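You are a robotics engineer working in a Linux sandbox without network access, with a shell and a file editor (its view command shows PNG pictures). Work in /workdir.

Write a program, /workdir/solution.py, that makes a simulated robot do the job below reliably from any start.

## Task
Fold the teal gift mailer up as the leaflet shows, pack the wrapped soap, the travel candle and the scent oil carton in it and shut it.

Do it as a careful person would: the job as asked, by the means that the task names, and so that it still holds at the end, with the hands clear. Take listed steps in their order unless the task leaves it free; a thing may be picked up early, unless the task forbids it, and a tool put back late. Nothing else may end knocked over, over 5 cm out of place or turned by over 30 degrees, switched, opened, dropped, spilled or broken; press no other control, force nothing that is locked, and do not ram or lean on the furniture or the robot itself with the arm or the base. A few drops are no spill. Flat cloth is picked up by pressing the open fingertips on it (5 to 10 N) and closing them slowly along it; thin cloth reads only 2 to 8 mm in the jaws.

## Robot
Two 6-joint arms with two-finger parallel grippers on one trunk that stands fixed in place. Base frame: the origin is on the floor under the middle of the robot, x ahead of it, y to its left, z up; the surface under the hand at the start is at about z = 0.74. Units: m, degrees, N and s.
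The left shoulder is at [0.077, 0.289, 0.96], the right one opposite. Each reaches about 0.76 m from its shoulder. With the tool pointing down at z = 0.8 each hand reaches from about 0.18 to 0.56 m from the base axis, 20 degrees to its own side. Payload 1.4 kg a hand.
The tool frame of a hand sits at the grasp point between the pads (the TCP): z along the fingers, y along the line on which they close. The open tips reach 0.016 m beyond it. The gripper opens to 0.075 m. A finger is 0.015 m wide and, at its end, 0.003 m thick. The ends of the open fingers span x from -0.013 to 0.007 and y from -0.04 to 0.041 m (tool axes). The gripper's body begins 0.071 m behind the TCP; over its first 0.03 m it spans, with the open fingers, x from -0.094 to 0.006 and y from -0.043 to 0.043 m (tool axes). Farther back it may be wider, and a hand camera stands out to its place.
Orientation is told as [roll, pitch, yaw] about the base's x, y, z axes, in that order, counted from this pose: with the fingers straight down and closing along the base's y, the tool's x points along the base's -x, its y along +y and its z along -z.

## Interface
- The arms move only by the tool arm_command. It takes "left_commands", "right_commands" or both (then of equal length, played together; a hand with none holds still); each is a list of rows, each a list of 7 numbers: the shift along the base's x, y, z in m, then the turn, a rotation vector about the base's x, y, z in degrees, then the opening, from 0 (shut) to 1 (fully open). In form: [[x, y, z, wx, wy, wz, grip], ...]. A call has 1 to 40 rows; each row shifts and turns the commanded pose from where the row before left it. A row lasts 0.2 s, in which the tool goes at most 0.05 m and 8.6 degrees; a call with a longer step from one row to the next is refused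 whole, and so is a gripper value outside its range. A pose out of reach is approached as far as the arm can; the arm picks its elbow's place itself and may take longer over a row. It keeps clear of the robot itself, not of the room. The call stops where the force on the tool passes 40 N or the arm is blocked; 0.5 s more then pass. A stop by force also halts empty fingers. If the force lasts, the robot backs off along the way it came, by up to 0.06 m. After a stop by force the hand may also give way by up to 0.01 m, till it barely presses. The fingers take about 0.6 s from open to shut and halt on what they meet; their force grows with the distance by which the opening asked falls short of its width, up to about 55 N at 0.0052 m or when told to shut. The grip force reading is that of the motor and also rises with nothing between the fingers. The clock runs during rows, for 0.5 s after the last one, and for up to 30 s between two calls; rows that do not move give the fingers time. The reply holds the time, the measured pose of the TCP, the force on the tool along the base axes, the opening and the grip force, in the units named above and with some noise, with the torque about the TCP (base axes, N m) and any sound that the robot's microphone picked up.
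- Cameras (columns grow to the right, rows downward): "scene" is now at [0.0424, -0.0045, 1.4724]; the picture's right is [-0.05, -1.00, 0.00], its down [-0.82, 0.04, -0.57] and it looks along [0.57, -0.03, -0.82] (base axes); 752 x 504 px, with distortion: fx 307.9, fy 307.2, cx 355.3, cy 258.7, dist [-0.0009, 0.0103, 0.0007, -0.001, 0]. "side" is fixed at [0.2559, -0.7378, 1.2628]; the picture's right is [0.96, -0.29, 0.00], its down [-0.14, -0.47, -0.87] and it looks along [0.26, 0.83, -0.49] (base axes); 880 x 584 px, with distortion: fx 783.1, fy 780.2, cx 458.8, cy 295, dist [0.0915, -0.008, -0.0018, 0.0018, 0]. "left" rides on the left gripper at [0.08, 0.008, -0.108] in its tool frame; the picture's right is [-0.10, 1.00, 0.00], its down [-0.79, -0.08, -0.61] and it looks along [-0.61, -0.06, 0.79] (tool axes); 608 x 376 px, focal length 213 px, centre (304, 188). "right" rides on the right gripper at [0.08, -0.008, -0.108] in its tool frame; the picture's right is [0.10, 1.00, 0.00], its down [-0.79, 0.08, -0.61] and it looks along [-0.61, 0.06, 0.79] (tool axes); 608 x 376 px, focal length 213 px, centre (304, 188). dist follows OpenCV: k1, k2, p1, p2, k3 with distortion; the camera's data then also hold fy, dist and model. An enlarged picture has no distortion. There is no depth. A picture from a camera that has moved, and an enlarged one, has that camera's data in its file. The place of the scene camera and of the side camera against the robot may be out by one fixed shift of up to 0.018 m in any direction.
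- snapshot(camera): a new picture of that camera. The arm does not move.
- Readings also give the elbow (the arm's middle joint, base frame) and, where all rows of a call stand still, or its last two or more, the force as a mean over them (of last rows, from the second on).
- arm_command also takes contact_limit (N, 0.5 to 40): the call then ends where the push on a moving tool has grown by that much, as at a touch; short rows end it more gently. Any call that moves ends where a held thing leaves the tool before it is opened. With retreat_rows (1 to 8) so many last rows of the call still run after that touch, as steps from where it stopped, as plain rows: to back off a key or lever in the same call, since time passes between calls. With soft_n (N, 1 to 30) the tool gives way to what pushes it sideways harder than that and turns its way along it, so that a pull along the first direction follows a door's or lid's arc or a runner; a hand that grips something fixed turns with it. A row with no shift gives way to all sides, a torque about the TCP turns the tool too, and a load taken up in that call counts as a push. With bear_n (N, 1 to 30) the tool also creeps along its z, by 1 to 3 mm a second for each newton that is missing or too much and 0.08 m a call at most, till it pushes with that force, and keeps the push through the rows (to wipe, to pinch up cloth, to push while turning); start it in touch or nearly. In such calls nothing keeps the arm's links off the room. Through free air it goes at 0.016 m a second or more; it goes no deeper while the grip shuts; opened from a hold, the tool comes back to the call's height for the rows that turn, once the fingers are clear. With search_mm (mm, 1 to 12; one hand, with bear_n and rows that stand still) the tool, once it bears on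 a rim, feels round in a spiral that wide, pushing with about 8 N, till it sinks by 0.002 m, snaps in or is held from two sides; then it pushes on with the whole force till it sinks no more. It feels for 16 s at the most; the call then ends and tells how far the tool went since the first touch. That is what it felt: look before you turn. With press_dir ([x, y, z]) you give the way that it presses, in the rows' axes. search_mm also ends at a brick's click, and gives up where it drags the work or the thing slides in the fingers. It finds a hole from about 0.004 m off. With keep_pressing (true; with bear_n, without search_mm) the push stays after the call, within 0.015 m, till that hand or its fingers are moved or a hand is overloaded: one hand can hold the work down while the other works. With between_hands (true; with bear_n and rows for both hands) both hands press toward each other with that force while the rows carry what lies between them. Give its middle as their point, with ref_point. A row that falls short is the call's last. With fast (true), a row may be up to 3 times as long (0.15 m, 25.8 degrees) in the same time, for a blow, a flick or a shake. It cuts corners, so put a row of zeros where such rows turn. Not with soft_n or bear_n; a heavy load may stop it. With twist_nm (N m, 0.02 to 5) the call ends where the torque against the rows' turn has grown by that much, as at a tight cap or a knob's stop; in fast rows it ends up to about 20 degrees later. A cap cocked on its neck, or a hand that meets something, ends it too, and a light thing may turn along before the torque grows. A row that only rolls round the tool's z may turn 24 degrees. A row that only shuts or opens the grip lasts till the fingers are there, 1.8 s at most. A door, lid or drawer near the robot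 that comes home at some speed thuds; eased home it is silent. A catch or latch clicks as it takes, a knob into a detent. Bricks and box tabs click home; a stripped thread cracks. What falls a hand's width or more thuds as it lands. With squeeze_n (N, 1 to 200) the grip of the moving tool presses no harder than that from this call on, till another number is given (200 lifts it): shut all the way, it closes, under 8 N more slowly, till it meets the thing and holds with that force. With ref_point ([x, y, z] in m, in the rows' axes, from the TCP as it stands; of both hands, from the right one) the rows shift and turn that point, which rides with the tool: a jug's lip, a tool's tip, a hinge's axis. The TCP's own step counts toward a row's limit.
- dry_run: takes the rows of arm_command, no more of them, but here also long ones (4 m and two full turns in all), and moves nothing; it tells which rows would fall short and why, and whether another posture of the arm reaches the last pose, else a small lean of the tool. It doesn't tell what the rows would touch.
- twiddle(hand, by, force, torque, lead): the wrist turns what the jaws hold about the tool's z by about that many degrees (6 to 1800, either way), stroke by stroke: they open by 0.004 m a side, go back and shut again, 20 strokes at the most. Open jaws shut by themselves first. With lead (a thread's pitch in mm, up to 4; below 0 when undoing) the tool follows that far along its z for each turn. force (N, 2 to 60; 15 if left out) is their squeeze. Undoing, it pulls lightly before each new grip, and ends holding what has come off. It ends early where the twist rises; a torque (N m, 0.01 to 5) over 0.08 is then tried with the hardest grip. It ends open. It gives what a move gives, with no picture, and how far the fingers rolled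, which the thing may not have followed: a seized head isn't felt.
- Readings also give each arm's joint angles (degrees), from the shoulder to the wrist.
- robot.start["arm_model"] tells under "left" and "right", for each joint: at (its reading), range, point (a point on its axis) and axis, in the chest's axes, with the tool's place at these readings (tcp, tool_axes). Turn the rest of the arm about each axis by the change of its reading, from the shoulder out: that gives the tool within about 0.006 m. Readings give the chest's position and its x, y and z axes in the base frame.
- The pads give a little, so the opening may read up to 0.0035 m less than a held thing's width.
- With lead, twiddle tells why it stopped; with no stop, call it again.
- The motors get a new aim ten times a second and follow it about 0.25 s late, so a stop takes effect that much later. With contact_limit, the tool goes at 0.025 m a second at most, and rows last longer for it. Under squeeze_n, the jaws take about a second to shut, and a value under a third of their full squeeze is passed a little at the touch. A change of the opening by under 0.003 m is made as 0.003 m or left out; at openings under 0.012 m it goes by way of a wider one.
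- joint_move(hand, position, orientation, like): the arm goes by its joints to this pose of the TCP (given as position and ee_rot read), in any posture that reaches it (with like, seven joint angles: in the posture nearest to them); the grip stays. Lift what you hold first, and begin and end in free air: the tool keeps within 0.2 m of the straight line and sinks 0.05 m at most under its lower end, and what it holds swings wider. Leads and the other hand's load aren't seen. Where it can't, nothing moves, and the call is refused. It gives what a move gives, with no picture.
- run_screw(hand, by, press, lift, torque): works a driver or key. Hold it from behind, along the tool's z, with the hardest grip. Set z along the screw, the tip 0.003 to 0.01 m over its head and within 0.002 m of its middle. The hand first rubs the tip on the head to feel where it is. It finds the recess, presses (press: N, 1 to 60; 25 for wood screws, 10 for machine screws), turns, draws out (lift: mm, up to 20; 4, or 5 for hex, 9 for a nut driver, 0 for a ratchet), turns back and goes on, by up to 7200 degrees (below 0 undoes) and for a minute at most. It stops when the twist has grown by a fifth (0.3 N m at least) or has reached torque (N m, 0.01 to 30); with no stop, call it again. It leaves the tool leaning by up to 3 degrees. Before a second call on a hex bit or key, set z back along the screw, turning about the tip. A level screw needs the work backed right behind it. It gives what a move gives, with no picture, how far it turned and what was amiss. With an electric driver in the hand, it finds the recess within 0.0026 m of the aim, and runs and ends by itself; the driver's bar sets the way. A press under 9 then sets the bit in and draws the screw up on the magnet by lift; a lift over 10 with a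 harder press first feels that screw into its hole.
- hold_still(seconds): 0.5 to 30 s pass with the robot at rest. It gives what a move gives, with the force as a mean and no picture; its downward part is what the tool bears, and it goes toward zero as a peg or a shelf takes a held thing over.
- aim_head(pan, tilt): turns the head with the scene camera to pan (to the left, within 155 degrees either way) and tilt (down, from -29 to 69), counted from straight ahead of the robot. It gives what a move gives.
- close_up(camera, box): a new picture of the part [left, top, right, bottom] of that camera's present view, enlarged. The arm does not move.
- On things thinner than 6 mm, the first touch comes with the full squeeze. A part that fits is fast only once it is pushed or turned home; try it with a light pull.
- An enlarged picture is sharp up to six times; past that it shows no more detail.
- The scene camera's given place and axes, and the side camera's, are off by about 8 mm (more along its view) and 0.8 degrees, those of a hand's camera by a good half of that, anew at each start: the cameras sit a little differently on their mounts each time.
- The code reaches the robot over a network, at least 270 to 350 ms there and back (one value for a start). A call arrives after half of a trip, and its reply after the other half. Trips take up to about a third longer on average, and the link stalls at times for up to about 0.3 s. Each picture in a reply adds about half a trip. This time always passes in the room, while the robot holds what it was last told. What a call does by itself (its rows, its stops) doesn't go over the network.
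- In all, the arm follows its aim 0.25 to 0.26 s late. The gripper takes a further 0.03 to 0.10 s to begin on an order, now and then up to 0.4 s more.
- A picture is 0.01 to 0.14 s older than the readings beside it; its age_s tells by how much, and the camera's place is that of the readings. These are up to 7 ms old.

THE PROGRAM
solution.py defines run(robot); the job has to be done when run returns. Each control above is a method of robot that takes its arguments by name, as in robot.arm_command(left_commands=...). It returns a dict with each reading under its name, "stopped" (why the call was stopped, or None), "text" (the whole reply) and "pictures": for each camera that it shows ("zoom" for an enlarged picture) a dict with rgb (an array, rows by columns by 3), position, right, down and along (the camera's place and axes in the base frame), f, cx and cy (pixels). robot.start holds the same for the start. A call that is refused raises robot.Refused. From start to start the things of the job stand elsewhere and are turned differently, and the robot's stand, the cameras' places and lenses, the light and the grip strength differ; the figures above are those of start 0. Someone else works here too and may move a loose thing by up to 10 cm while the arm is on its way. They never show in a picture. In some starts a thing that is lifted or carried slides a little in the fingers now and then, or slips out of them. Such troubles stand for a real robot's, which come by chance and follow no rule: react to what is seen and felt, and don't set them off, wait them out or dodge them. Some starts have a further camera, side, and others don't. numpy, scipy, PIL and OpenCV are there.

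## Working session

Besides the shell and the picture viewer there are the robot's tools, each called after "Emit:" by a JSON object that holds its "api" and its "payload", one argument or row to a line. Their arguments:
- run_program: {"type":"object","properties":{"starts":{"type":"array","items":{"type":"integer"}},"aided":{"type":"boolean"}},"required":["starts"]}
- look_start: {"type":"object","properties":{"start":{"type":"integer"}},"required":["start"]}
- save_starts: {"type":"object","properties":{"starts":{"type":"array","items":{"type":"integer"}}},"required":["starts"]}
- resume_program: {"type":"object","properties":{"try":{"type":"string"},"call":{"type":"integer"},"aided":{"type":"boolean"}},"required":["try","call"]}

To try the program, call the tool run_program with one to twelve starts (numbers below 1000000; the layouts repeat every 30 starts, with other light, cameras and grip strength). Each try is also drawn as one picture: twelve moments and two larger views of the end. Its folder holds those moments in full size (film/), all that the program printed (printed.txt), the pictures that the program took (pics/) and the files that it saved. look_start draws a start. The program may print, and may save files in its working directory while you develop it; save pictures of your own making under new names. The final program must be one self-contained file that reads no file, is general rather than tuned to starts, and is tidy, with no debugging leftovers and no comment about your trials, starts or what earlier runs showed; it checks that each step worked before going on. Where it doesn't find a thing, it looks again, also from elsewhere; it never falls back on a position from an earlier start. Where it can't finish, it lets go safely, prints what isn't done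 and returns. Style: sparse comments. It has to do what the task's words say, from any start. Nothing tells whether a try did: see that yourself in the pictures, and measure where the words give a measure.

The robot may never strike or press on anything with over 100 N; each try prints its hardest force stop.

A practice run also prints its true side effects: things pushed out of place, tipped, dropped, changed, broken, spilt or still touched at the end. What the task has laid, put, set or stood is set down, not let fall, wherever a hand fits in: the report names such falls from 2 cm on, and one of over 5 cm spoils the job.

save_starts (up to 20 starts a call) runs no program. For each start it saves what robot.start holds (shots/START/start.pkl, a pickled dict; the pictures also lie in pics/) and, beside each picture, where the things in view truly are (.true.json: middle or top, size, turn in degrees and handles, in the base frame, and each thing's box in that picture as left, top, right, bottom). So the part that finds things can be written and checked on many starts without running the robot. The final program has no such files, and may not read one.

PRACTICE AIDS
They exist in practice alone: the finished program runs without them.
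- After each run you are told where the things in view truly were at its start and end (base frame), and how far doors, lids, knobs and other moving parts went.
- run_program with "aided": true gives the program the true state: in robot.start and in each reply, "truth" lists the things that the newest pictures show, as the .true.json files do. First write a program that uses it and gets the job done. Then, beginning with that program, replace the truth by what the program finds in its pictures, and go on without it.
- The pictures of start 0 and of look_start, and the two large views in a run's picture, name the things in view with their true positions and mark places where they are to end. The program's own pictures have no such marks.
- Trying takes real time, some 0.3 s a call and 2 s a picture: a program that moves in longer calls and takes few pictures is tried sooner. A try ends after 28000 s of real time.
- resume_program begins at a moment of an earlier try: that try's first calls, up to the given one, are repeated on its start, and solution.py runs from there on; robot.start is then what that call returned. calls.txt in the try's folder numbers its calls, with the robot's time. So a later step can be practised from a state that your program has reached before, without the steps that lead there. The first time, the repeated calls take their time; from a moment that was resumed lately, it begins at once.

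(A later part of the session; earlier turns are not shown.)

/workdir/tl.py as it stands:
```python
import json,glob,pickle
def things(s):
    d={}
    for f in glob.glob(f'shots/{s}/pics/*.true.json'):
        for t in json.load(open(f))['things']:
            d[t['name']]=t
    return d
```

Emit:
{"api": "run_program", "payload": {
  "starts": [0],
  "aided": true
}}

```text
start 0: the program ran to its end; ended at 6 s after 9 calls; force stops 0; side effects: none; picture: runs/003_start0/film.png
truly, at the start (base frame, m): teal gift mailer middle [0.413, 0.13, 0.741], turned -81.0 degrees; wrapped soap middle [0.474, -0.154, 0.759], turned 101.0 degrees; teal gift mailer inside top [0.417, 0.131, 0.743], turned -81.0 degrees; travel candle middle [0.385, -0.163, 0.761], turned 98.0 degrees; scent oil carton middle [0.302, -0.182, 0.761], turned 93.0 degrees; teal gift mailer front wall middle [0.332, 0.117, 0.741], turned to 0.0 degrees (shut 90.0, open 0.0); teal gift mailer left front ear middle [0.316, 0.23, 0.741], turned to -0.0 degrees (shut 90.0, open 0.0); teal gift mailer right front ear middle [0.351, 0.005, 0.741], turned to -0.0 degrees (shut 90.0, open 0.0); teal gift mailer left outer wall middle [0.394, 0.249, 0.741], turned to -0.0 degrees (shut 90.0, open 0.0); teal gift mailer right outer wall middle [0.431, 0.01, 0.741], turned to -0.0 degrees (shut 90.0, open 0.0); teal gift mailer left wall top middle [0.389, 0.28, 0.741], turned to 0.0 degrees (shut 90.0, open 0.0); gift goods board middle [0.385, -0.167, 0.744], turned 98.0 degrees; teal gift mailer back wall middle [0.493, 0.143, 0.741], turned to -0.0 degrees (shut 90.0, open 0.0); teal gift mailer right wall top middle [0.436, -0.02, 0.741], turned to 0.0 degrees (shut 90.0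, open 0.0); teal gift mailer left inner wall middle [0.385, 0.31, 0.741], turned to 0.0 degrees (shut 90.0, open 0.0); teal gift mailer left back ear middle [0.474, 0.254, 0.741], turned to 0.0 degrees (shut 90.0, open 0.0)
truly, at the end (base frame, m): teal gift mailer middle [0.413, 0.13, 0.741], turned -81.0 degrees; wrapped soap middle [0.474, -0.154, 0.759], turned 101.0 degrees; teal gift mailer inside top [0.417, 0.131, 0.743], turned -81.0 degrees; travel candle middle [0.385, -0.163, 0.761], turned 98.0 degrees; scent oil carton middle [0.302, -0.182, 0.761], turned 93.0 degrees; teal gift mailer left front ear middle [0.316, 0.23, 0.741], turned to -0.0 degrees (shut 90.0, open 0.0); teal gift mailer left outer wall middle [0.394, 0.249, 0.741], turned to -0.0 degrees (shut 90.0, open 0.0); teal gift mailer left wall top middle [0.389, 0.28, 0.741], turned to 0.0 degrees (shut 90.0, open 0.0); teal gift mailer left inner wall middle [0.385, 0.31, 0.741], turned to 0.0 degrees (shut 90.0, open 0.0); teal gift mailer front wall middle [0.332, 0.117, 0.741], turned to 0.0 degrees (shut 90.0, open 0.0); gift goods board middle [0.385, -0.167, 0.744], turned 98.0 degrees; teal gift mailer left back ear middle [0.474, 0.254, 0.741], turned to 0.0 degrees (shut 90.0, open 0.0); teal gift mailer back wall middle [0.493, 0.143, 0.741], turned to -0.0 degrees (shut 90.0, open 0.0); teal gift mailer right front ear middle [0.351, 0.005, 0.741], turned to -0.0 degrees (shut 90.0, open 0.0); teal gift mailer left lid wing middle [0.557, 0.256, 0.741], turned to 0.0 degrees (shut 90.0, open 0.0); teal gift mailer right outer wall middle [0.431, 0.01, 0.741], turned to -0.0 degrees (shut 90.0, open 0.0)
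truly, parts that move: teal gift mailer front wall turns from 90 (shut) to 0 (open) degrees: 0 at the start, 0 to 0 on the way, 0 at the end; teal gift mailer left front ear turns from 90 (shut) to 0 (open) degrees: -0 at the start, -0 to -0 on the way, -0 at the end; teal gift mailer right front ear turns from 90 (shut) to 0 (open) degrees: -0 at the start, -0 to -0 on the way, -0 at the end; teal gift mailer left outer wall turns from 90 (shut) to 0 (open) degrees: -0 at the start, -0 to -0 on the way, -0 at the end; teal gift mailer right outer wall turns from 90 (shut) to 0 (open) degrees: -0 at the start, -0 to -0 on the way, -0 at the end; teal gift mailer left wall top turns from 90 (shut) to 0 (open) degrees: 0 at the start, 0 to 0 on the way, 0 at the end; teal gift mailer back wall turns from 90 (shut) to 0 (open) degrees: -0 at the start, -0 to -0 on the way, -0 at the end; teal gift mailer right wall top turns from 90 (shut) to 0 (open) degrees: 0 at the start, 0 to 0 on the way, 0 at the end
85, -0.163, 0.761], 'size': [0.05, 0.05, 0.024], 'yaw': 98.0, 'tilt': 0, 'foot_top_z': [0.749, 0.773]}
{'name': 'scent oil carton', 'centre': [0.302, -0.182, 0.761], 'size': [0.07, 0.024, 0.024], 'yaw': 93.0, 'tilt': 0, 'foot_top_z': [0.749, 0.773]}
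{'name': 'teal gift mailer left front ear', 'centre': [0.316, 0.23, 0.741], 'handles': [[0.317, 0.248, 0.741]], 'moves': 'turns', 'axis': [0.99, 0.15, 0.0], 'pivot': [0.318, 0.206, 0.741], 'now': -0.0, 'shut_open': [90.0, 0.0]}
{'name': 'teal gift mailer left outer wall', 'centre': [0.394, 0.249, 0.741], 'moves': 'turns', 'axis': [0.99, 0.15, 0.0], 'pivot': [0.398, 0.222, 0.741], 'now': -0.0, 'shut_open': [90.0, 0.0]}
{'name': 'teal gift mailer left wall top', 'centre': [0.389, 0.28, 0.741], 'moves': 'turns', 'axis': [0.99, 0.15, 0.0], 'pivot': [0.39, 0.276, 0.741], 'now': 0.0, 'shut_open': [90.0, 0.0]}
{'name': 'teal gift mailer left inner wall', 'centre': [0.385, 0.31, 0.741], 'handles': [[0.382, 0.329, 0.741]], 'moves': 'turns', 'axis': [0.99, 0.15, 0.0], 'pivot': [0.389, 0.283, 0.741], 'now': 0.0, 'shut_open': [90.0, 0.0]}
{'name': 'teal gift mailer front wall', 'centre': [0.332, 0.117, 0.741], 'moves': 'turns', 'axis': [-0.15, 0.99, 0.0], 'pivot': [0.359, 0.122, 0.741], 'now': 0.0, 'shut_open': [90.0, 0.0]}
{'name': 'gift goods board', 'centre': [0.385, -0.167, 0.744], 'size': [0.13, 0.28, 0.009], 'yaw': 98.0, 'tilt': 0, 'foot_top_z': [0.74, 0.749]}
{'name': 'teal gift mailer left back ear', 'centre': [0.474, 0.254, 0.741], 'handles': [[0.468, 0.272, 0.741]], 'moves': 'turns', 'axis': [0.99, 0.15, 0.0], 'pivot': [0.48, 0.231, 0.741], 'now': 0.0, 'shut_open': [90.0, 0.0]}
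{'name': 'teal gift mailer back wall', 'centre': [0.493, 0.143, 0.741], 'moves': 'turns', 'axis': [0.15, -0.99, 0.0], 'pivot': [0.466, 0.138, 0.741], 'now': -0.0, 'shut_open': [90.0, 0.0]}
{'name': 'teal gift mailer right front ear', 'centre': [0.351, 0.005, 0.741], 'handles': [[0.358, -0.012, 0.741]], 'moves': 'turns', 'axis': [-0.99, -0.15, 0.0], 'pivot': [0.345, 0.028, 0.741], 'now': -0.0, 'shut_open': [90.0, 0.0]}
{'name': 'teal gift mailer left lid wing', 'centre': [0.557, 0.256, 0.741], 'handles': [[0.566, 0.275, 0.741]], 'moves': 'turns', 'axis': [0.99, 0.15, 0.0], 'pivot': [0.558, 0.236, 0.741], 'now': 0.0, 'shut_open': [90.0, 0.0]}
{'name': 'teal gift mailer right outer wall', 'centre': [0.431, 0.01, 0.741], 'moves': 'turns', 'axis': [-0.99, -0.15, 0.0], 'pivot': [0.427, 0.038, 0.741], 'now': -0.0, 'shut_open': [90.0, 0.0]}
taken
```

```bash
cd /workdir; ls -R runs/003_start0; cat runs/003_start0/printed.txt | head -60; cat runs/003_start0/calls.txt
```

```text
runs/003_start0:
calls.txt
film
film.png
pics
printed.txt
solution.py

runs/003_start0/film:
00_0s.png
01_0s.png
02_0s.png
03_2s.png
04_2s.png
05_2s.png
06_2s.png
07_2s.png
08_2s.png
09_6s.png
10_6s.png
11_6s.png

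runs/003_start0/pics:
000_left.json
000_left.png
000_right.json
000_right.png
000_scene.json
000_scene.png
000_side.json
000_side.png
002_scene.json
002_scene.png
003_zoom.json
003_zoom.png
004_zoom.json
004_zoom.png
005_zoom.json
005_zoom.png
006_zoom.json
006_zoom.png
007_zoom.json
007_zoom.png
008_zoom.json
008_zoom.png
009_left.json
009_left.png
[
{
"name": "teal gift mailer",
"centre": [
0.413,
0.13,
0.741
],
"size": [
0.186,
0.108,
0.003
],
"yaw": -81.0,
"tilt": 0,
"foot_top_z": [
0.74,
0.743
]
},
{
"name": "wrapped soap",
"centre": [
0.474
clock: 1.5
left_position: [0.2961, 0.2342, 0.9926]
left_ee_rot: [0.1, -0.8, 0.0]
left_contact_force: [2.0, 0.0, 0.4]
left_moment: [0.03, 0.0, 0.03]
left_finger_gap: 0.0749
left_finger_force: 0.0
left_joint angles: [13.4, 2.7, 0.0, 98.8, 77.8, 90.2, 13.3]
left_elbow: [0.0923, 0.2921, 1.2241]
right_position: [0.292, -0.223, 1.0326]
right_ee_rot: [0.0, 0.1, 0.1]
right_contact_force: [2.8, 0.2, 2.4]
right_moment: [0.01, 0.02, 0.0]
right_finger_gap: 0.0749
right_finger_force: 0.1
right_joint angles: [15.6, 4.3, 0.0, 88.1, 87.7, 90.0, 15.5]
right_elbow: [0.0981, -0.2891, 1.2231]
right hand out of reach, approached as far as the arm can: row 4 (row 4: joint 4 at its end (1 is at the shoulder); short by 0.022 m and 0.0 degrees)
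left joints allow a turn about the tool's z of: [140.0, -110.0]
right joints allow a turn about the tool's z of: [90.0, -130.0]
chest position: [0.0001, 0.0001, 0.9599]
chest axes: [[1.0, 0.0, 0.0], [0.0, 1.0, 0.0], [0.0, 0.0, 1.0]]
head pan, tilt: [-2.9, 54.9]
['stopped', 'text', 'clock', 'left_position', 'left_ee_rot', 'left_contact_force', 'left_moment', 'left_finger_gap', 'left_finger_force', 'left_joint angles', 'left_elbow', 'right_position', 'right_ee_rot', 'right_contact_force', 'right_moment', 'right_finger_gap', 'right_finger_force', 'right_joint angles', 'right_elbow', 'right hand out of reach, approached as far as the arm can', "left joints allow a turn about the tool's z of", "right joints allow a turn about the tool's z of", 'chest position', 'chest axes', 'head pan, tilt', 'truth', 'pictures'] []
{'name': 'teal gift mailer', 'centre': [0.413, 0.13, 0.741], 'size': [0.186, 0.108, 0.003], 'yaw': -81.0, 'tilt': 0, 'foot_top_z': [0.74, 0.743]}
{'name': 'wrapped soap', 'centre': [0.474, -0.154, 0.759], 'size': [0.072, 0.048, 0.021], 'yaw': 101.0, 'tilt': 0, 'foot_top_z': [0.749, 0.77]}
{'name': 'teal gift mailer inside', 'top': [0.417, 0.131, 0.743], 'size': [0.142, 0.081], 'yaw': -81.0}
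{'name': 'travel candle', 'centre': [0.385, -0.163, 0.761], 'size': [0.05, 0.05, 0.024], 'yaw': 98.0, 'tilt': 0, 'foot_top_z': [0.749, 0.773]}
{'name': 'scent oil carton', 'centre': [0.302, -0.182, 0.761], 'size': [0.07, 0.024, 0.024], 'yaw': 93.0, 'tilt': 0, 'foot_top_z': [0.749, 0.773]}
{'name': 'teal gift mailer left front ear', 'centre': [0.316, 0.23, 0.741], 'handles': [[0.317, 0.248, 0.741]], 'moves': 'turns', 'axis': [0.99, 0.15, 0.0], 'pivot': [0.318, 0.206, 0.741], 'now': -0.0, 'shut_open': [90.0, 0.0]}
{'name': 'teal gift mailer left outer wall', 'centre': [0.394, 0.249, 0.741], 'moves': 'turns', 'axis': [0.99, 0.15, 0.0], 'pivot': [0.398, 0.222, 0.741], 'now': -0.0, 'shut_open': [90.0, 0.0]}
{'name': 'teal gift mailer left wall top', 'centre': [0.389, 0.28, 0.741], 'moves': 'turns', 'axis': [0.99, 0.15, 0.0], 'pivot': [0.39, 0.276, 0.741], 'now': 0.0, 'shut_open': [90.0, 0.0]}
{'name': 'teal gift mailer left inner wall', 'centre': [0.385, 0.31, 0.741], 'handles': [[0.382, 0.329, 0.741]], 'moves': 'turns', 'axis': [0.99, 0.15, 0.0], 'pivot': [0.389, 0.283, 0.741], 'now': 0.0, 'shut_open': [90.0, 0.0]}
{'name': 'teal gift mailer front wall', 'centre': [0.332, 0.117, 0.741], 'moves': 'turns', 'axis': [-0.15, 0.99, 0.0], 'pivot': [0.359, 0.122, 0.741], 'now': 0.0, 'shut_open': [90.0, 0.0]}
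{'name': 'gift goods board', 'centre': [0.385, -0.167, 0.744], 'size': [0.13, 0.28, 0.009], 'yaw': 98.0, 'tilt': 0, 'foot_top_z': [0.74, 0.749]}
{'name': 'teal gift mailer left back ear', 'centre': [0.474, 0.254, 0.741], 'handles': [[0.468, 0.272, 0.741]], 'moves': 'turns', 'axis': [0.99, 0.15, 0.0], 'pivot': [0.48, 0.231, 0.741], 'now': 0.0, 'shut_open': [90.0, 0.0]}
1 1.5 s arm_command
2 1.9 s snapshot
3 2.5 s close_up
4 3.0 s close_up
5 3.6 s close_up
6 4.2 s close_up
7 4.7 s close_up
8 5.3 s close_up
9 5.8 s snapshot
```

View /workdir/runs/003_start0/pics/003_zoom.png

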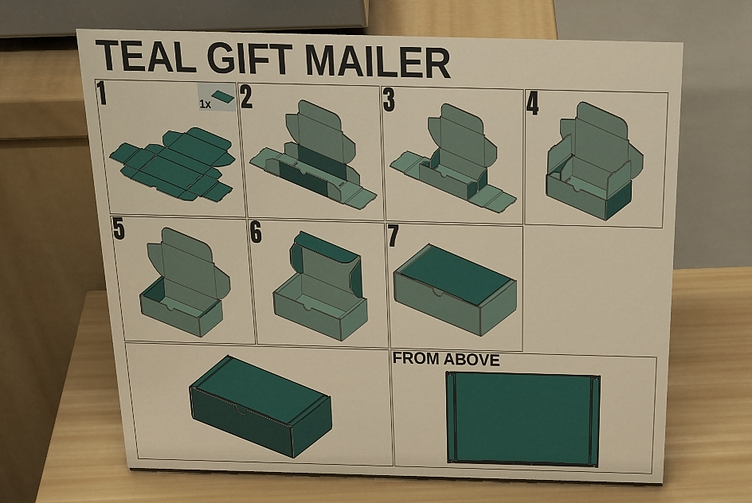

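View /workdir/runs/003_start0/pics/007_zoom.png

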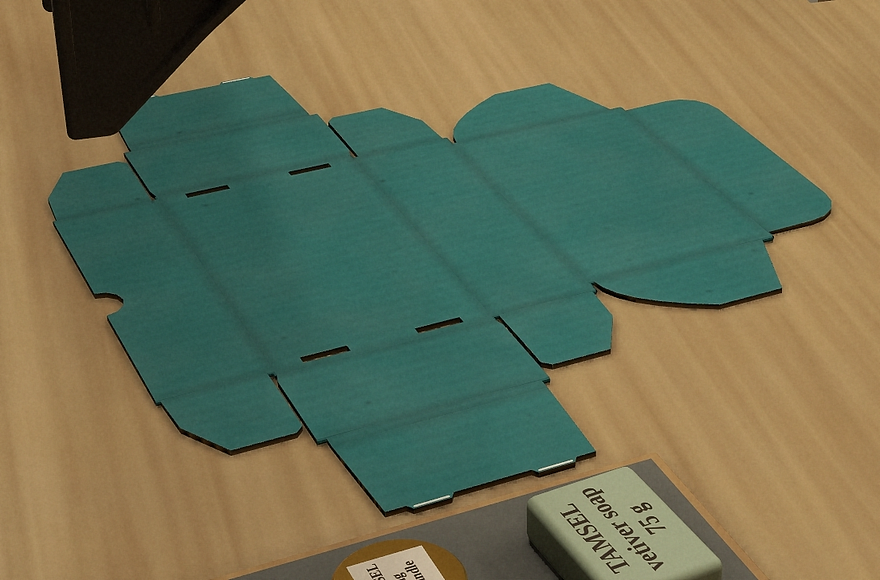

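View /workdir/runs/003_start0/pics/006_zoom.png

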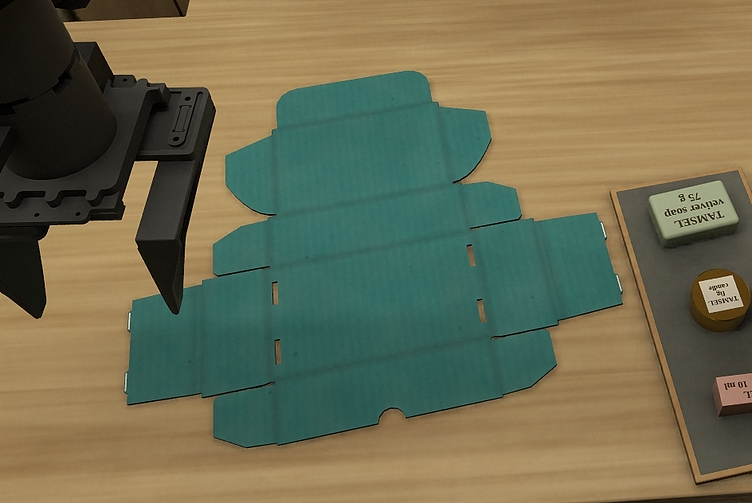

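View /workdir/runs/003_start0/film.png

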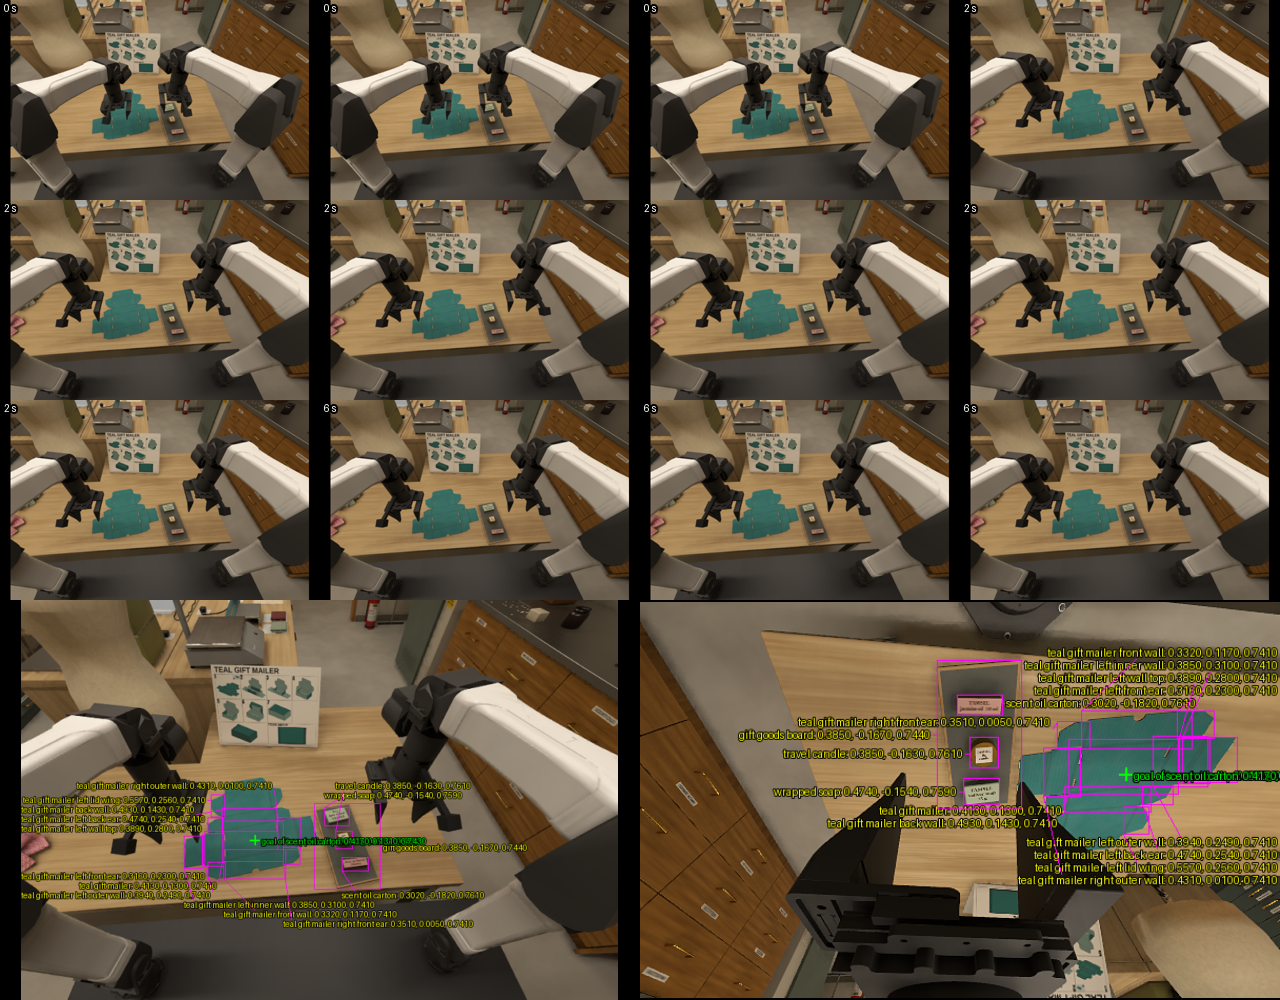

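View /workdir/runs/003_start0/pics/004_zoom.png

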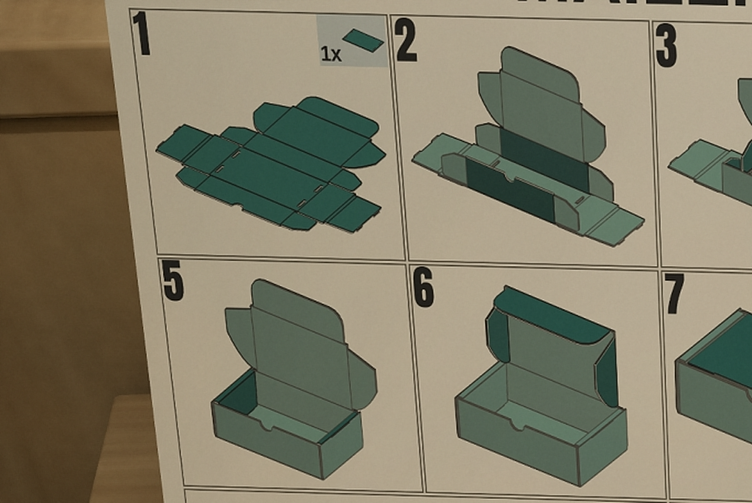

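View /workdir/runs/003_start0/pics/005_zoom.png

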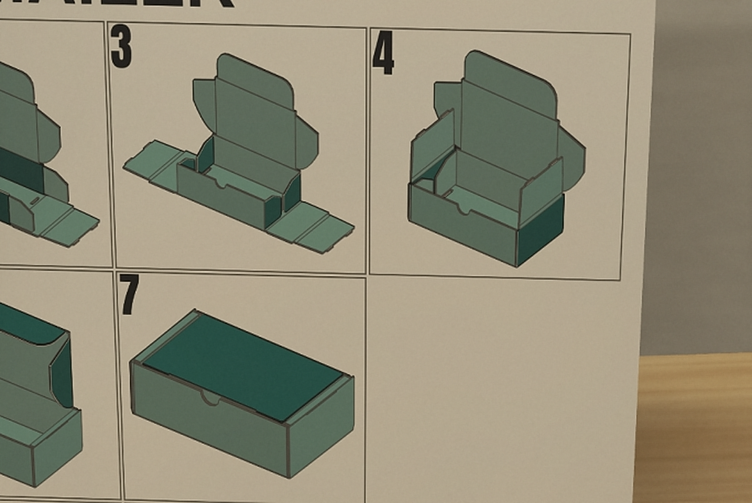

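```bash
cd /workdir; python3 -c "
from PIL import Image
ims=[Image.open(f'shots/{s}/pics/000_scene.png').resize((376,252)) for s in range(30)]
W=Image.new('RGB',(376*5,252*6))
for i,m in enumerate(ims): W.paste(m,((i%5)*376,(i//5)*252))
W.save('pics/all_scene.png')
"
```

```text
(no output)
```

View /workdir/pics/all_scene.png

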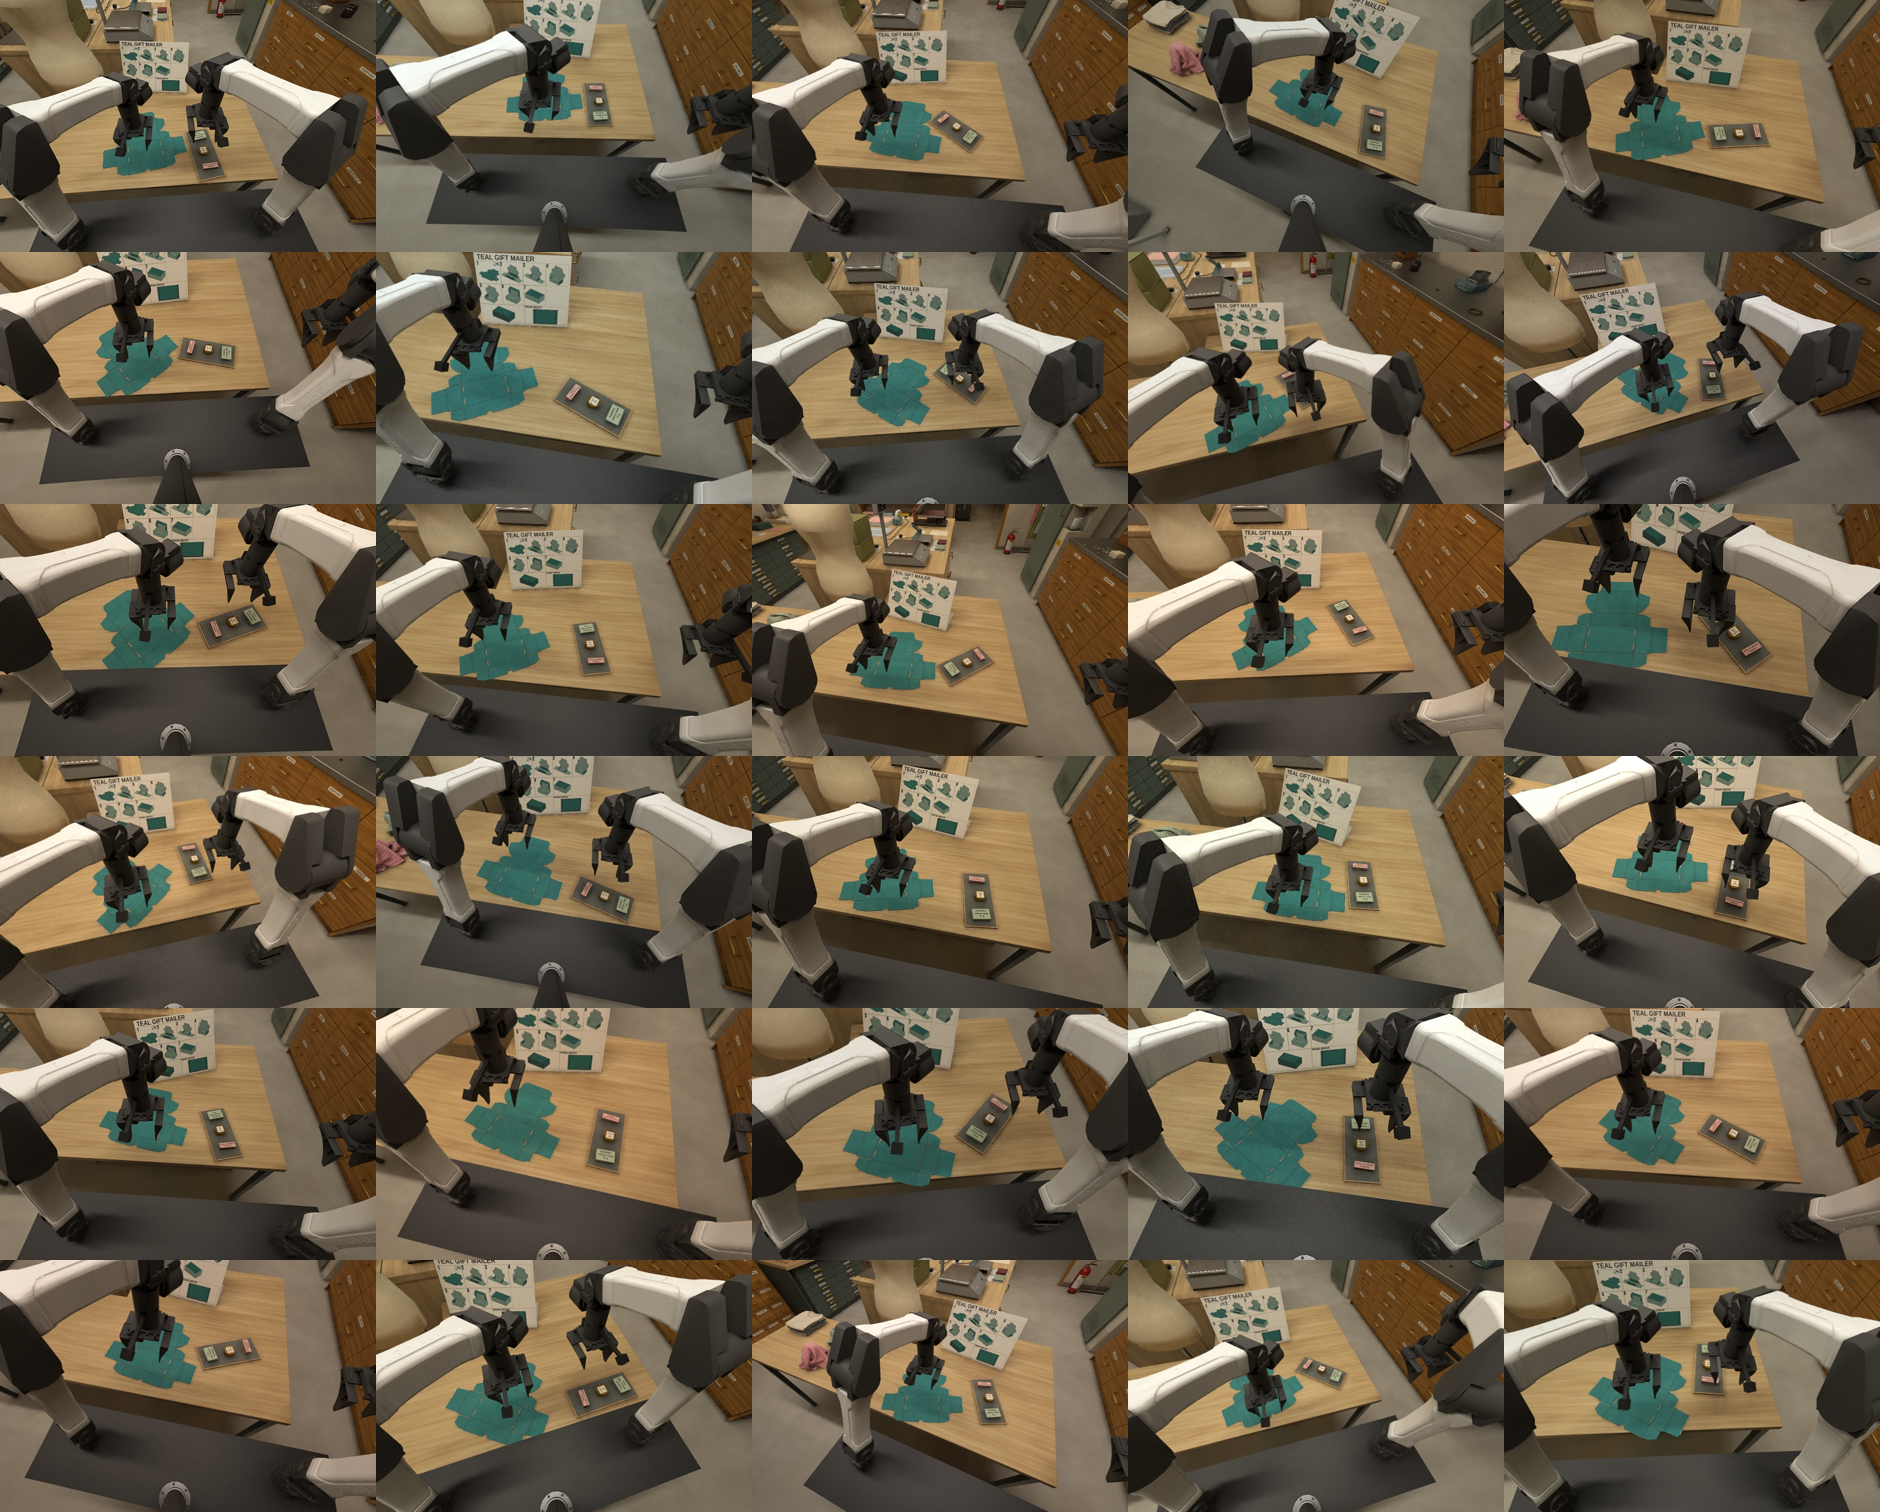

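```bash
cd /workdir; python3 -m pip list 2>/dev/null; cat runs/003_start0/pics/006_zoom.json; echo; cat runs/003_start0/pics/007_zoom.json; echo; python3 -c "
from tl import *
import numpy as np
acc={}
for s in range(30):
    d=things(s)
    m=d['teal gift mailer']; c=np.array(m['centre'])
    a=[t for k,t in d.items() if k.endswith('left inner wall') or k.endswith('left wall top')][0]
    v=np.array(a['pivot'])-c; yaw=np.arctan2(v[1],v[0])-np.pi/2
    if abs(np.degrees(yaw)-m['yaw']-90)>0.8: print('yaw',np.degrees(yaw),m['yaw']+90)
    R=np.array([[np.cos(yaw),-np.sin(yaw),0],[np.sin(yaw),np.cos(yaw),0],[0,0,1]])
    for k,t in d.items():
        if 'pivot' in t:
            acc.setdefault(k,[]).append(np.r_[R.T@(np.array(t['pivot'])-c),R.T@(np.array(t['centre'])-c),R.T@(np.array(t.get('handles',[t['centre']])[0])-c),t['shut_open']])
np.set_printoptions(suppress=True,precision=1,linewidth=200)
for k,v in acc.items(): print(k[17:].ljust(18),len(v),(np.mean(v,0)*np.r_[[1000]*9,1,1]))
for s in range(30):
    st=pickle.load(open(f'shots/{s}/start.pkl','rb'))
    print(s,st['left_position'],st['left_ee_rot'],st['right_position'],st['right_ee_rot'],st['head pan, tilt'],st['chest position'], st['pictures']['scene']['rgb'].shape, st['pictures']['scene']['f'])
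"
```

```text
{"position": [0.0424, -0.0045, 1.4724], "right": [-0.0513, -0.9987, 0.0], "down": [-0.8173, 0.042, -0.5746], "along": [0.5739, -0.0295, -0.8184], "f": 910.0, "cx": 568.4, "cy": 173.9, "age_s": 0.018}
{"position": [0.2559, -0.7378, 1.2628], "right": [0.9557, -0.2943, 0.0], "down": [-0.1434, -0.4659, -0.8732], "along": [0.2569, 0.8345, -0.4874], "f": 2036.1, "cx": 565.7, "cy": 224.9, "age_s": 0.062}Traceback (most recent call last):
  File "<string>", line 8, in <module>
    a=[t for k,t in d.items() if k.endswith('left inner wall') or k.endswith('left wall top')][0]
      ~~~~~~~~~~~~~~~~~~~~~~~~~~~~~~~~~~~~~~~~~~~~~~~~~~~~~~~~~~~~~~~~~~~~~~~~~~~~~~~~~~~~~~~~^^^
IndexError: list index out of range
```

```bash
cd /workdir; python3 -c "
import pkgutil
print(sorted(m.name for m in pkgutil.iter_modules() if 'site-packages' in str(m.module_finder)))"; which gcc g++ cc; python3 -c "
from tl import *
import numpy as np
acc={}
for s in range(30):
    d=things(s)
    m=d['teal gift mailer']; c=np.array(m['centre'])
    yaw=np.radians(m['yaw']+90)
    R=np.array([[np.cos(yaw),-np.sin(yaw),0],[np.sin(yaw),np.cos(yaw),0],[0,0,1]])
    for k,t in d.items():
        if 'pivot' in t:
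            acc.setdefault(k,[]).append(np.r_[R.T@(np.array(t['pivot'])-c),R.T@(np.array(t['centre'])-c),R.T@(np.array(t.get('handles',[t['centre']])[0])-c),t['shut_open']])
np.set_printoptions(suppress=True,precision=1,linewidth=200)
for k,v in acc.items(): print(k[17:].ljust(18),len(v),(np.mean(v,0)*np.r_[[1000]*9,1,1]))
for s in range(30):
    st=pickle.load(open(f'shots/{s}/start.pkl','rb'))
    print(s,st['left_position'],st['left_ee_rot'],st['right_position'],st['right_ee_rot'],st['head pan, tilt'],st['chest position'][2], st['pictures']['scene']['rgb'].shape[:2], st['pictures']['scene']['f'])
"
```

```text
['OpenGL', 'PIL', 'absl', 'etils', 'fsspec', 'glfw', 'importlib_resources', 'mujoco', 'numpy', 'scipy', 'typing_extensions', 'zipp']
front wall         30 [-54.   -0.2   0.  -81.1  -0.2   0.  -81.1  -0.2   0.   90.    0. ]
left front ear     27 [-82.3  89.6   0.  -80.4 113.4   0.  -76.5 131.7   0.   90.    0. ]
right front ear    29 [ -82.   -90.1    0.   -79.9 -113.8    0.   -75.9 -132.1    0.    90.     0. ]
left outer wall    29 [ -0.   93.3   0.   -0.1 120.9   0.   -0.1 120.9   0.   90.    0. ]
right outer wall   30 [   0.3  -93.4    0.     0.2 -121.1    0.     0.2 -121.1    0.    90.     0. ]
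left wall top      22 [ -0.2 148.2   0.   -0.2 151.7   0.   -0.2 151.7   0.   90.    0. ]
back wall          30 [54.2  0.   0.  81.7  0.2  0.  81.7  0.2  0.  90.   0. ]
right wall top     28 [   0.3 -148.3    0.     0.3 -151.9    0.     0.3 -151.9    0.    90.     0. ]
left inner wall    12 [ -0.3 155.    0.   -0.3 182.    0.   -0.4 201.2   0.   90.    0. ]
left back ear      19 [ 82.2  89.8   0.   80.1 113.5   0.   76.2 131.9   0.   90.    0. ]
right inner wall   24 [   0.5 -155.2    0.     0.6 -182.2    0.     0.6 -201.5    0.    90.     0. ]
right back ear     23 [  82.5  -89.7    0.    80.5 -113.4    0.    76.5 -131.8    0.    90.     0. ]
right lid wing     9 [ 159.9  -81.7    0.   162.7 -101.6    0.   173.9 -119.7    0.    90.     0. ]
lid                5 [108.7   0.1   0.  161.6   0.1   0.  161.6   0.1   0.   90.    0. ]
left lid wing      1 [160.4  80.1   0.  163.6 100.7   0.  174.2 118.4   0.   90.    0. ]
0 [0.3152, 0.1149, 0.953] [-0.2, -0.7, -0.1] [0.3088, -0.1245, 1.0035] [0.1, 0.3, 0.1] [-2.9, 54.9] 0.9599 (504, 752) 307.9
1 [0.2675, 0.0611, 0.9905] [0.4, -0.1, 0.2] [0.2331, -0.4917, 0.9729] [-0.7, 0.1, -0.2] [2.4, 66.9] 0.96 (504, 752) 295.6
2 [0.3361, 0.2067, 0.9782] [-0.2, 0.2, 0.0] [0.2788, -0.4389, 0.9969] [-0.9, -0.1, -0.2] [4.0, 55.7] 0.96 (504, 752) 318.1
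3 [0.3154, 0.1048, 0.9535] [-0.2, 0.3, -0.2] [0.2598, -0.4609, 0.9888] [-0.9, 0.0, -0.2] [24.0, 68.8] 0.9601 (504, 752) 297.2
4 [0.3653, 0.2282, 0.9534] [0.1, -0.1, 0.1] [0.3459, -0.5068, 0.9518] [-0.8, -0.6, -0.1] [13.4, 57.7] 0.9599 (504, 752) 346.5
5 [0.3127, 0.1146, 0.954] [-0.3, 0.1, -0.1] [0.3226, -0.5293, 0.9538] [-0.7, 0.0, 0.0] [-3.0, 68.8] 0.9599 (504, 752) 323.0
6 [0.3562, 0.2844, 0.9523] [-0.5, 0.2, 0.0] [0.2998, -0.3982, 0.9487] [-0.6, 0.2, 0.1] [9.2, 59.7] 0.96 (504, 752) 402.7
7 [0.3525, 0.1783, 0.9528] [0.1, -0.1, 0.0] [0.3569, -0.163, 0.9524] [-0.2, 0.8, 0.0] [-4.4, 56.8] 0.9603 (504, 752) 314.2
8 [0.3094, 0.1214, 0.981] [-0.2, 0.3, -0.2] [0.32, -0.0924, 0.9535] [0.3, 0.1, 0.1] [-12.7, 49.7] 0.96 (504, 752) 330.3
9 [0.2735, 0.0013, 0.9543] [0.0, -0.2, -0.1] [0.3017, -0.2942, 0.9817] [0.2, 0.1, -0.1] [-17.3, 59.7] 0.96 (504, 752) 297.5
10 [0.2676, 0.0513, 0.9543] [-0.4, 0.0, -0.2] [0.3617, -0.224, 0.953] [0.2, 0.3, -0.1] [-1.4, 66.0] 0.9599 (504, 752) 362.3
11 [0.3037, 0.2503, 0.9815] [-0.5, 0.3, 0.0] [0.293, -0.4175, 0.9492] [-0.4, 0.2, -0.1] [6.5, 57.8] 0.9599 (504, 752) 337.1
12 [0.3707, 0.2545, 0.9527] [0.2, 0.1, 0.1] [0.3556, -0.4819, 0.9527] [-0.9, -0.1, -0.1] [8.3, 45.1] 0.96 (504, 752) 337.7
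13 [0.2633, 0.0755, 1.0025] [-0.3, -0.4, -0.1] [0.2391, -0.487, 1.0132] [-0.4, -0.1, -0.2] [-2.7, 57.2] 0.96 (504, 752) 332.3
14 [0.333, 0.2106, 0.9924] [-0.4, 0.1, 0.0] [0.2716, -0.0157, 0.9535] [0.2, 0.1, 0.1] [9.1, 64.7] 0.96 (504, 752) 408.0
15 [0.2682, 0.0505, 0.9809] [-0.2, 0.1, -0.1] [0.3674, -0.2783, 0.9533] [0.3, 0.2, -0.1] [-13.1, 58.5] 0.9601 (504, 752) 325.0
16 [0.3801, 0.206, 0.9532] [-0.2, 0.2, 0.0] [0.3099, -0.1244, 0.9534] [0.5, -0.3, 0.0] [8.5, 66.9] 0.9599 (504, 752) 317.7
17 [0.3421, 0.1988, 0.9534] [0.2, -0.1, 0.1] [0.2878, -0.4262, 0.9507] [-0.7, 0.1, -0.2] [11.7, 54.4] 0.96 (504, 752) 376.2
18 [0.3159, 0.1048, 0.9527] [-0.2, 0.1, -0.1] [0.312, -0.5446, 0.9526] [-0.7, -0.1, -0.1] [8.9, 56.0] 0.96 (504, 752) 365.0
19 [0.3011, 0.1437, 1.0157] [-0.2, 0.2, -0.1] [0.3249, -0.0769, 0.9532] [0.0, 0.0, 0.1] [15.8, 62.0] 0.96 (504, 752) 376.7
20 [0.311, 0.119, 0.9904] [-0.4, 0.1, -0.2] [0.2657, -0.4589, 0.9731] [-0.7, 0.1, -0.1] [3.0, 58.9] 0.96 (504, 752) 350.9
21 [0.3188, 0.2339, 1.013] [0.1, -0.1, 0.0] [0.289, -0.4229, 0.9882] [-0.8, -0.1, -0.2] [11.9, 63.3] 0.96 (504, 752) 378.1
22 [0.2728, 0.0193, 0.9752] [-0.2, -0.3, -0.1] [0.3529, -0.3371, 0.9522] [0.3, 0.1, 0.3] [-6.6, 62.9] 0.9601 (504, 752) 408.7
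23 [0.3317, 0.2153, 0.9522] [0.2, 0.0, 0.0] [0.3087, -0.1268, 0.9963] [0.2, -0.1, 0.0] [7.1, 62.8] 0.96 (504, 752) 402.9
24 [0.2936, 0.1596, 0.9859] [0.3, 0.0, 0.0] [0.2718, -0.448, 1.0092] [-0.7, 0.0, 0.0] [3.5, 61.9] 0.9601 (504, 752) 355.5
25 [0.2979, 0.151, 1.0097] [-0.3, 0.0, 0.1] [0.2778, -0.4423, 0.9521] [-0.4, 0.0, -0.1] [11.5, 65.7] 0.9599 (504, 752) 358.8
26 [0.2705, 0.0301, 0.9529] [-0.1, 0.1, -0.2] [0.3089, -0.2466, 0.9527] [-0.1, -0.1, -0.1] [-18.3, 63.5] 0.9598 (504, 752) 368.8
27 [0.3819, 0.2195, 0.9523] [-0.2, 0.2, 0.0] [0.2872, -0.425, 0.9715] [-0.6, -0.1, -0.1] [23.5, 54.8] 0.96 (504, 752) 313.3
28 [0.2698, 0.0446, 0.9529] [-0.1, -0.2, -0.1] [0.2348, -0.4899, 1.0106] [-0.8, 0.1, -0.1] [-15.5, 59.2] 0.96 (504, 752) 303.0
29 [0.3167, 0.1027, 0.9537] [-0.2, 0.2, -0.2] [0.3557, -0.1667, 0.9535] [0.0, 0.8, 0.0] [-1.6, 59.0] 0.9599 (504, 752) 397.2which: no gcc in (/usr/local/sbin:/usr/local/bin:/usr/sbin:/usr/bin:/sbin:/bin)
which: no g++ in (/usr/local/sbin:/usr/local/bin:/usr/sbin:/usr/bin:/sbin:/bin)
which: no cc in (/usr/local/sbin:/usr/local/bin:/usr/sbin:/usr/bin:/sbin:/bin)
```

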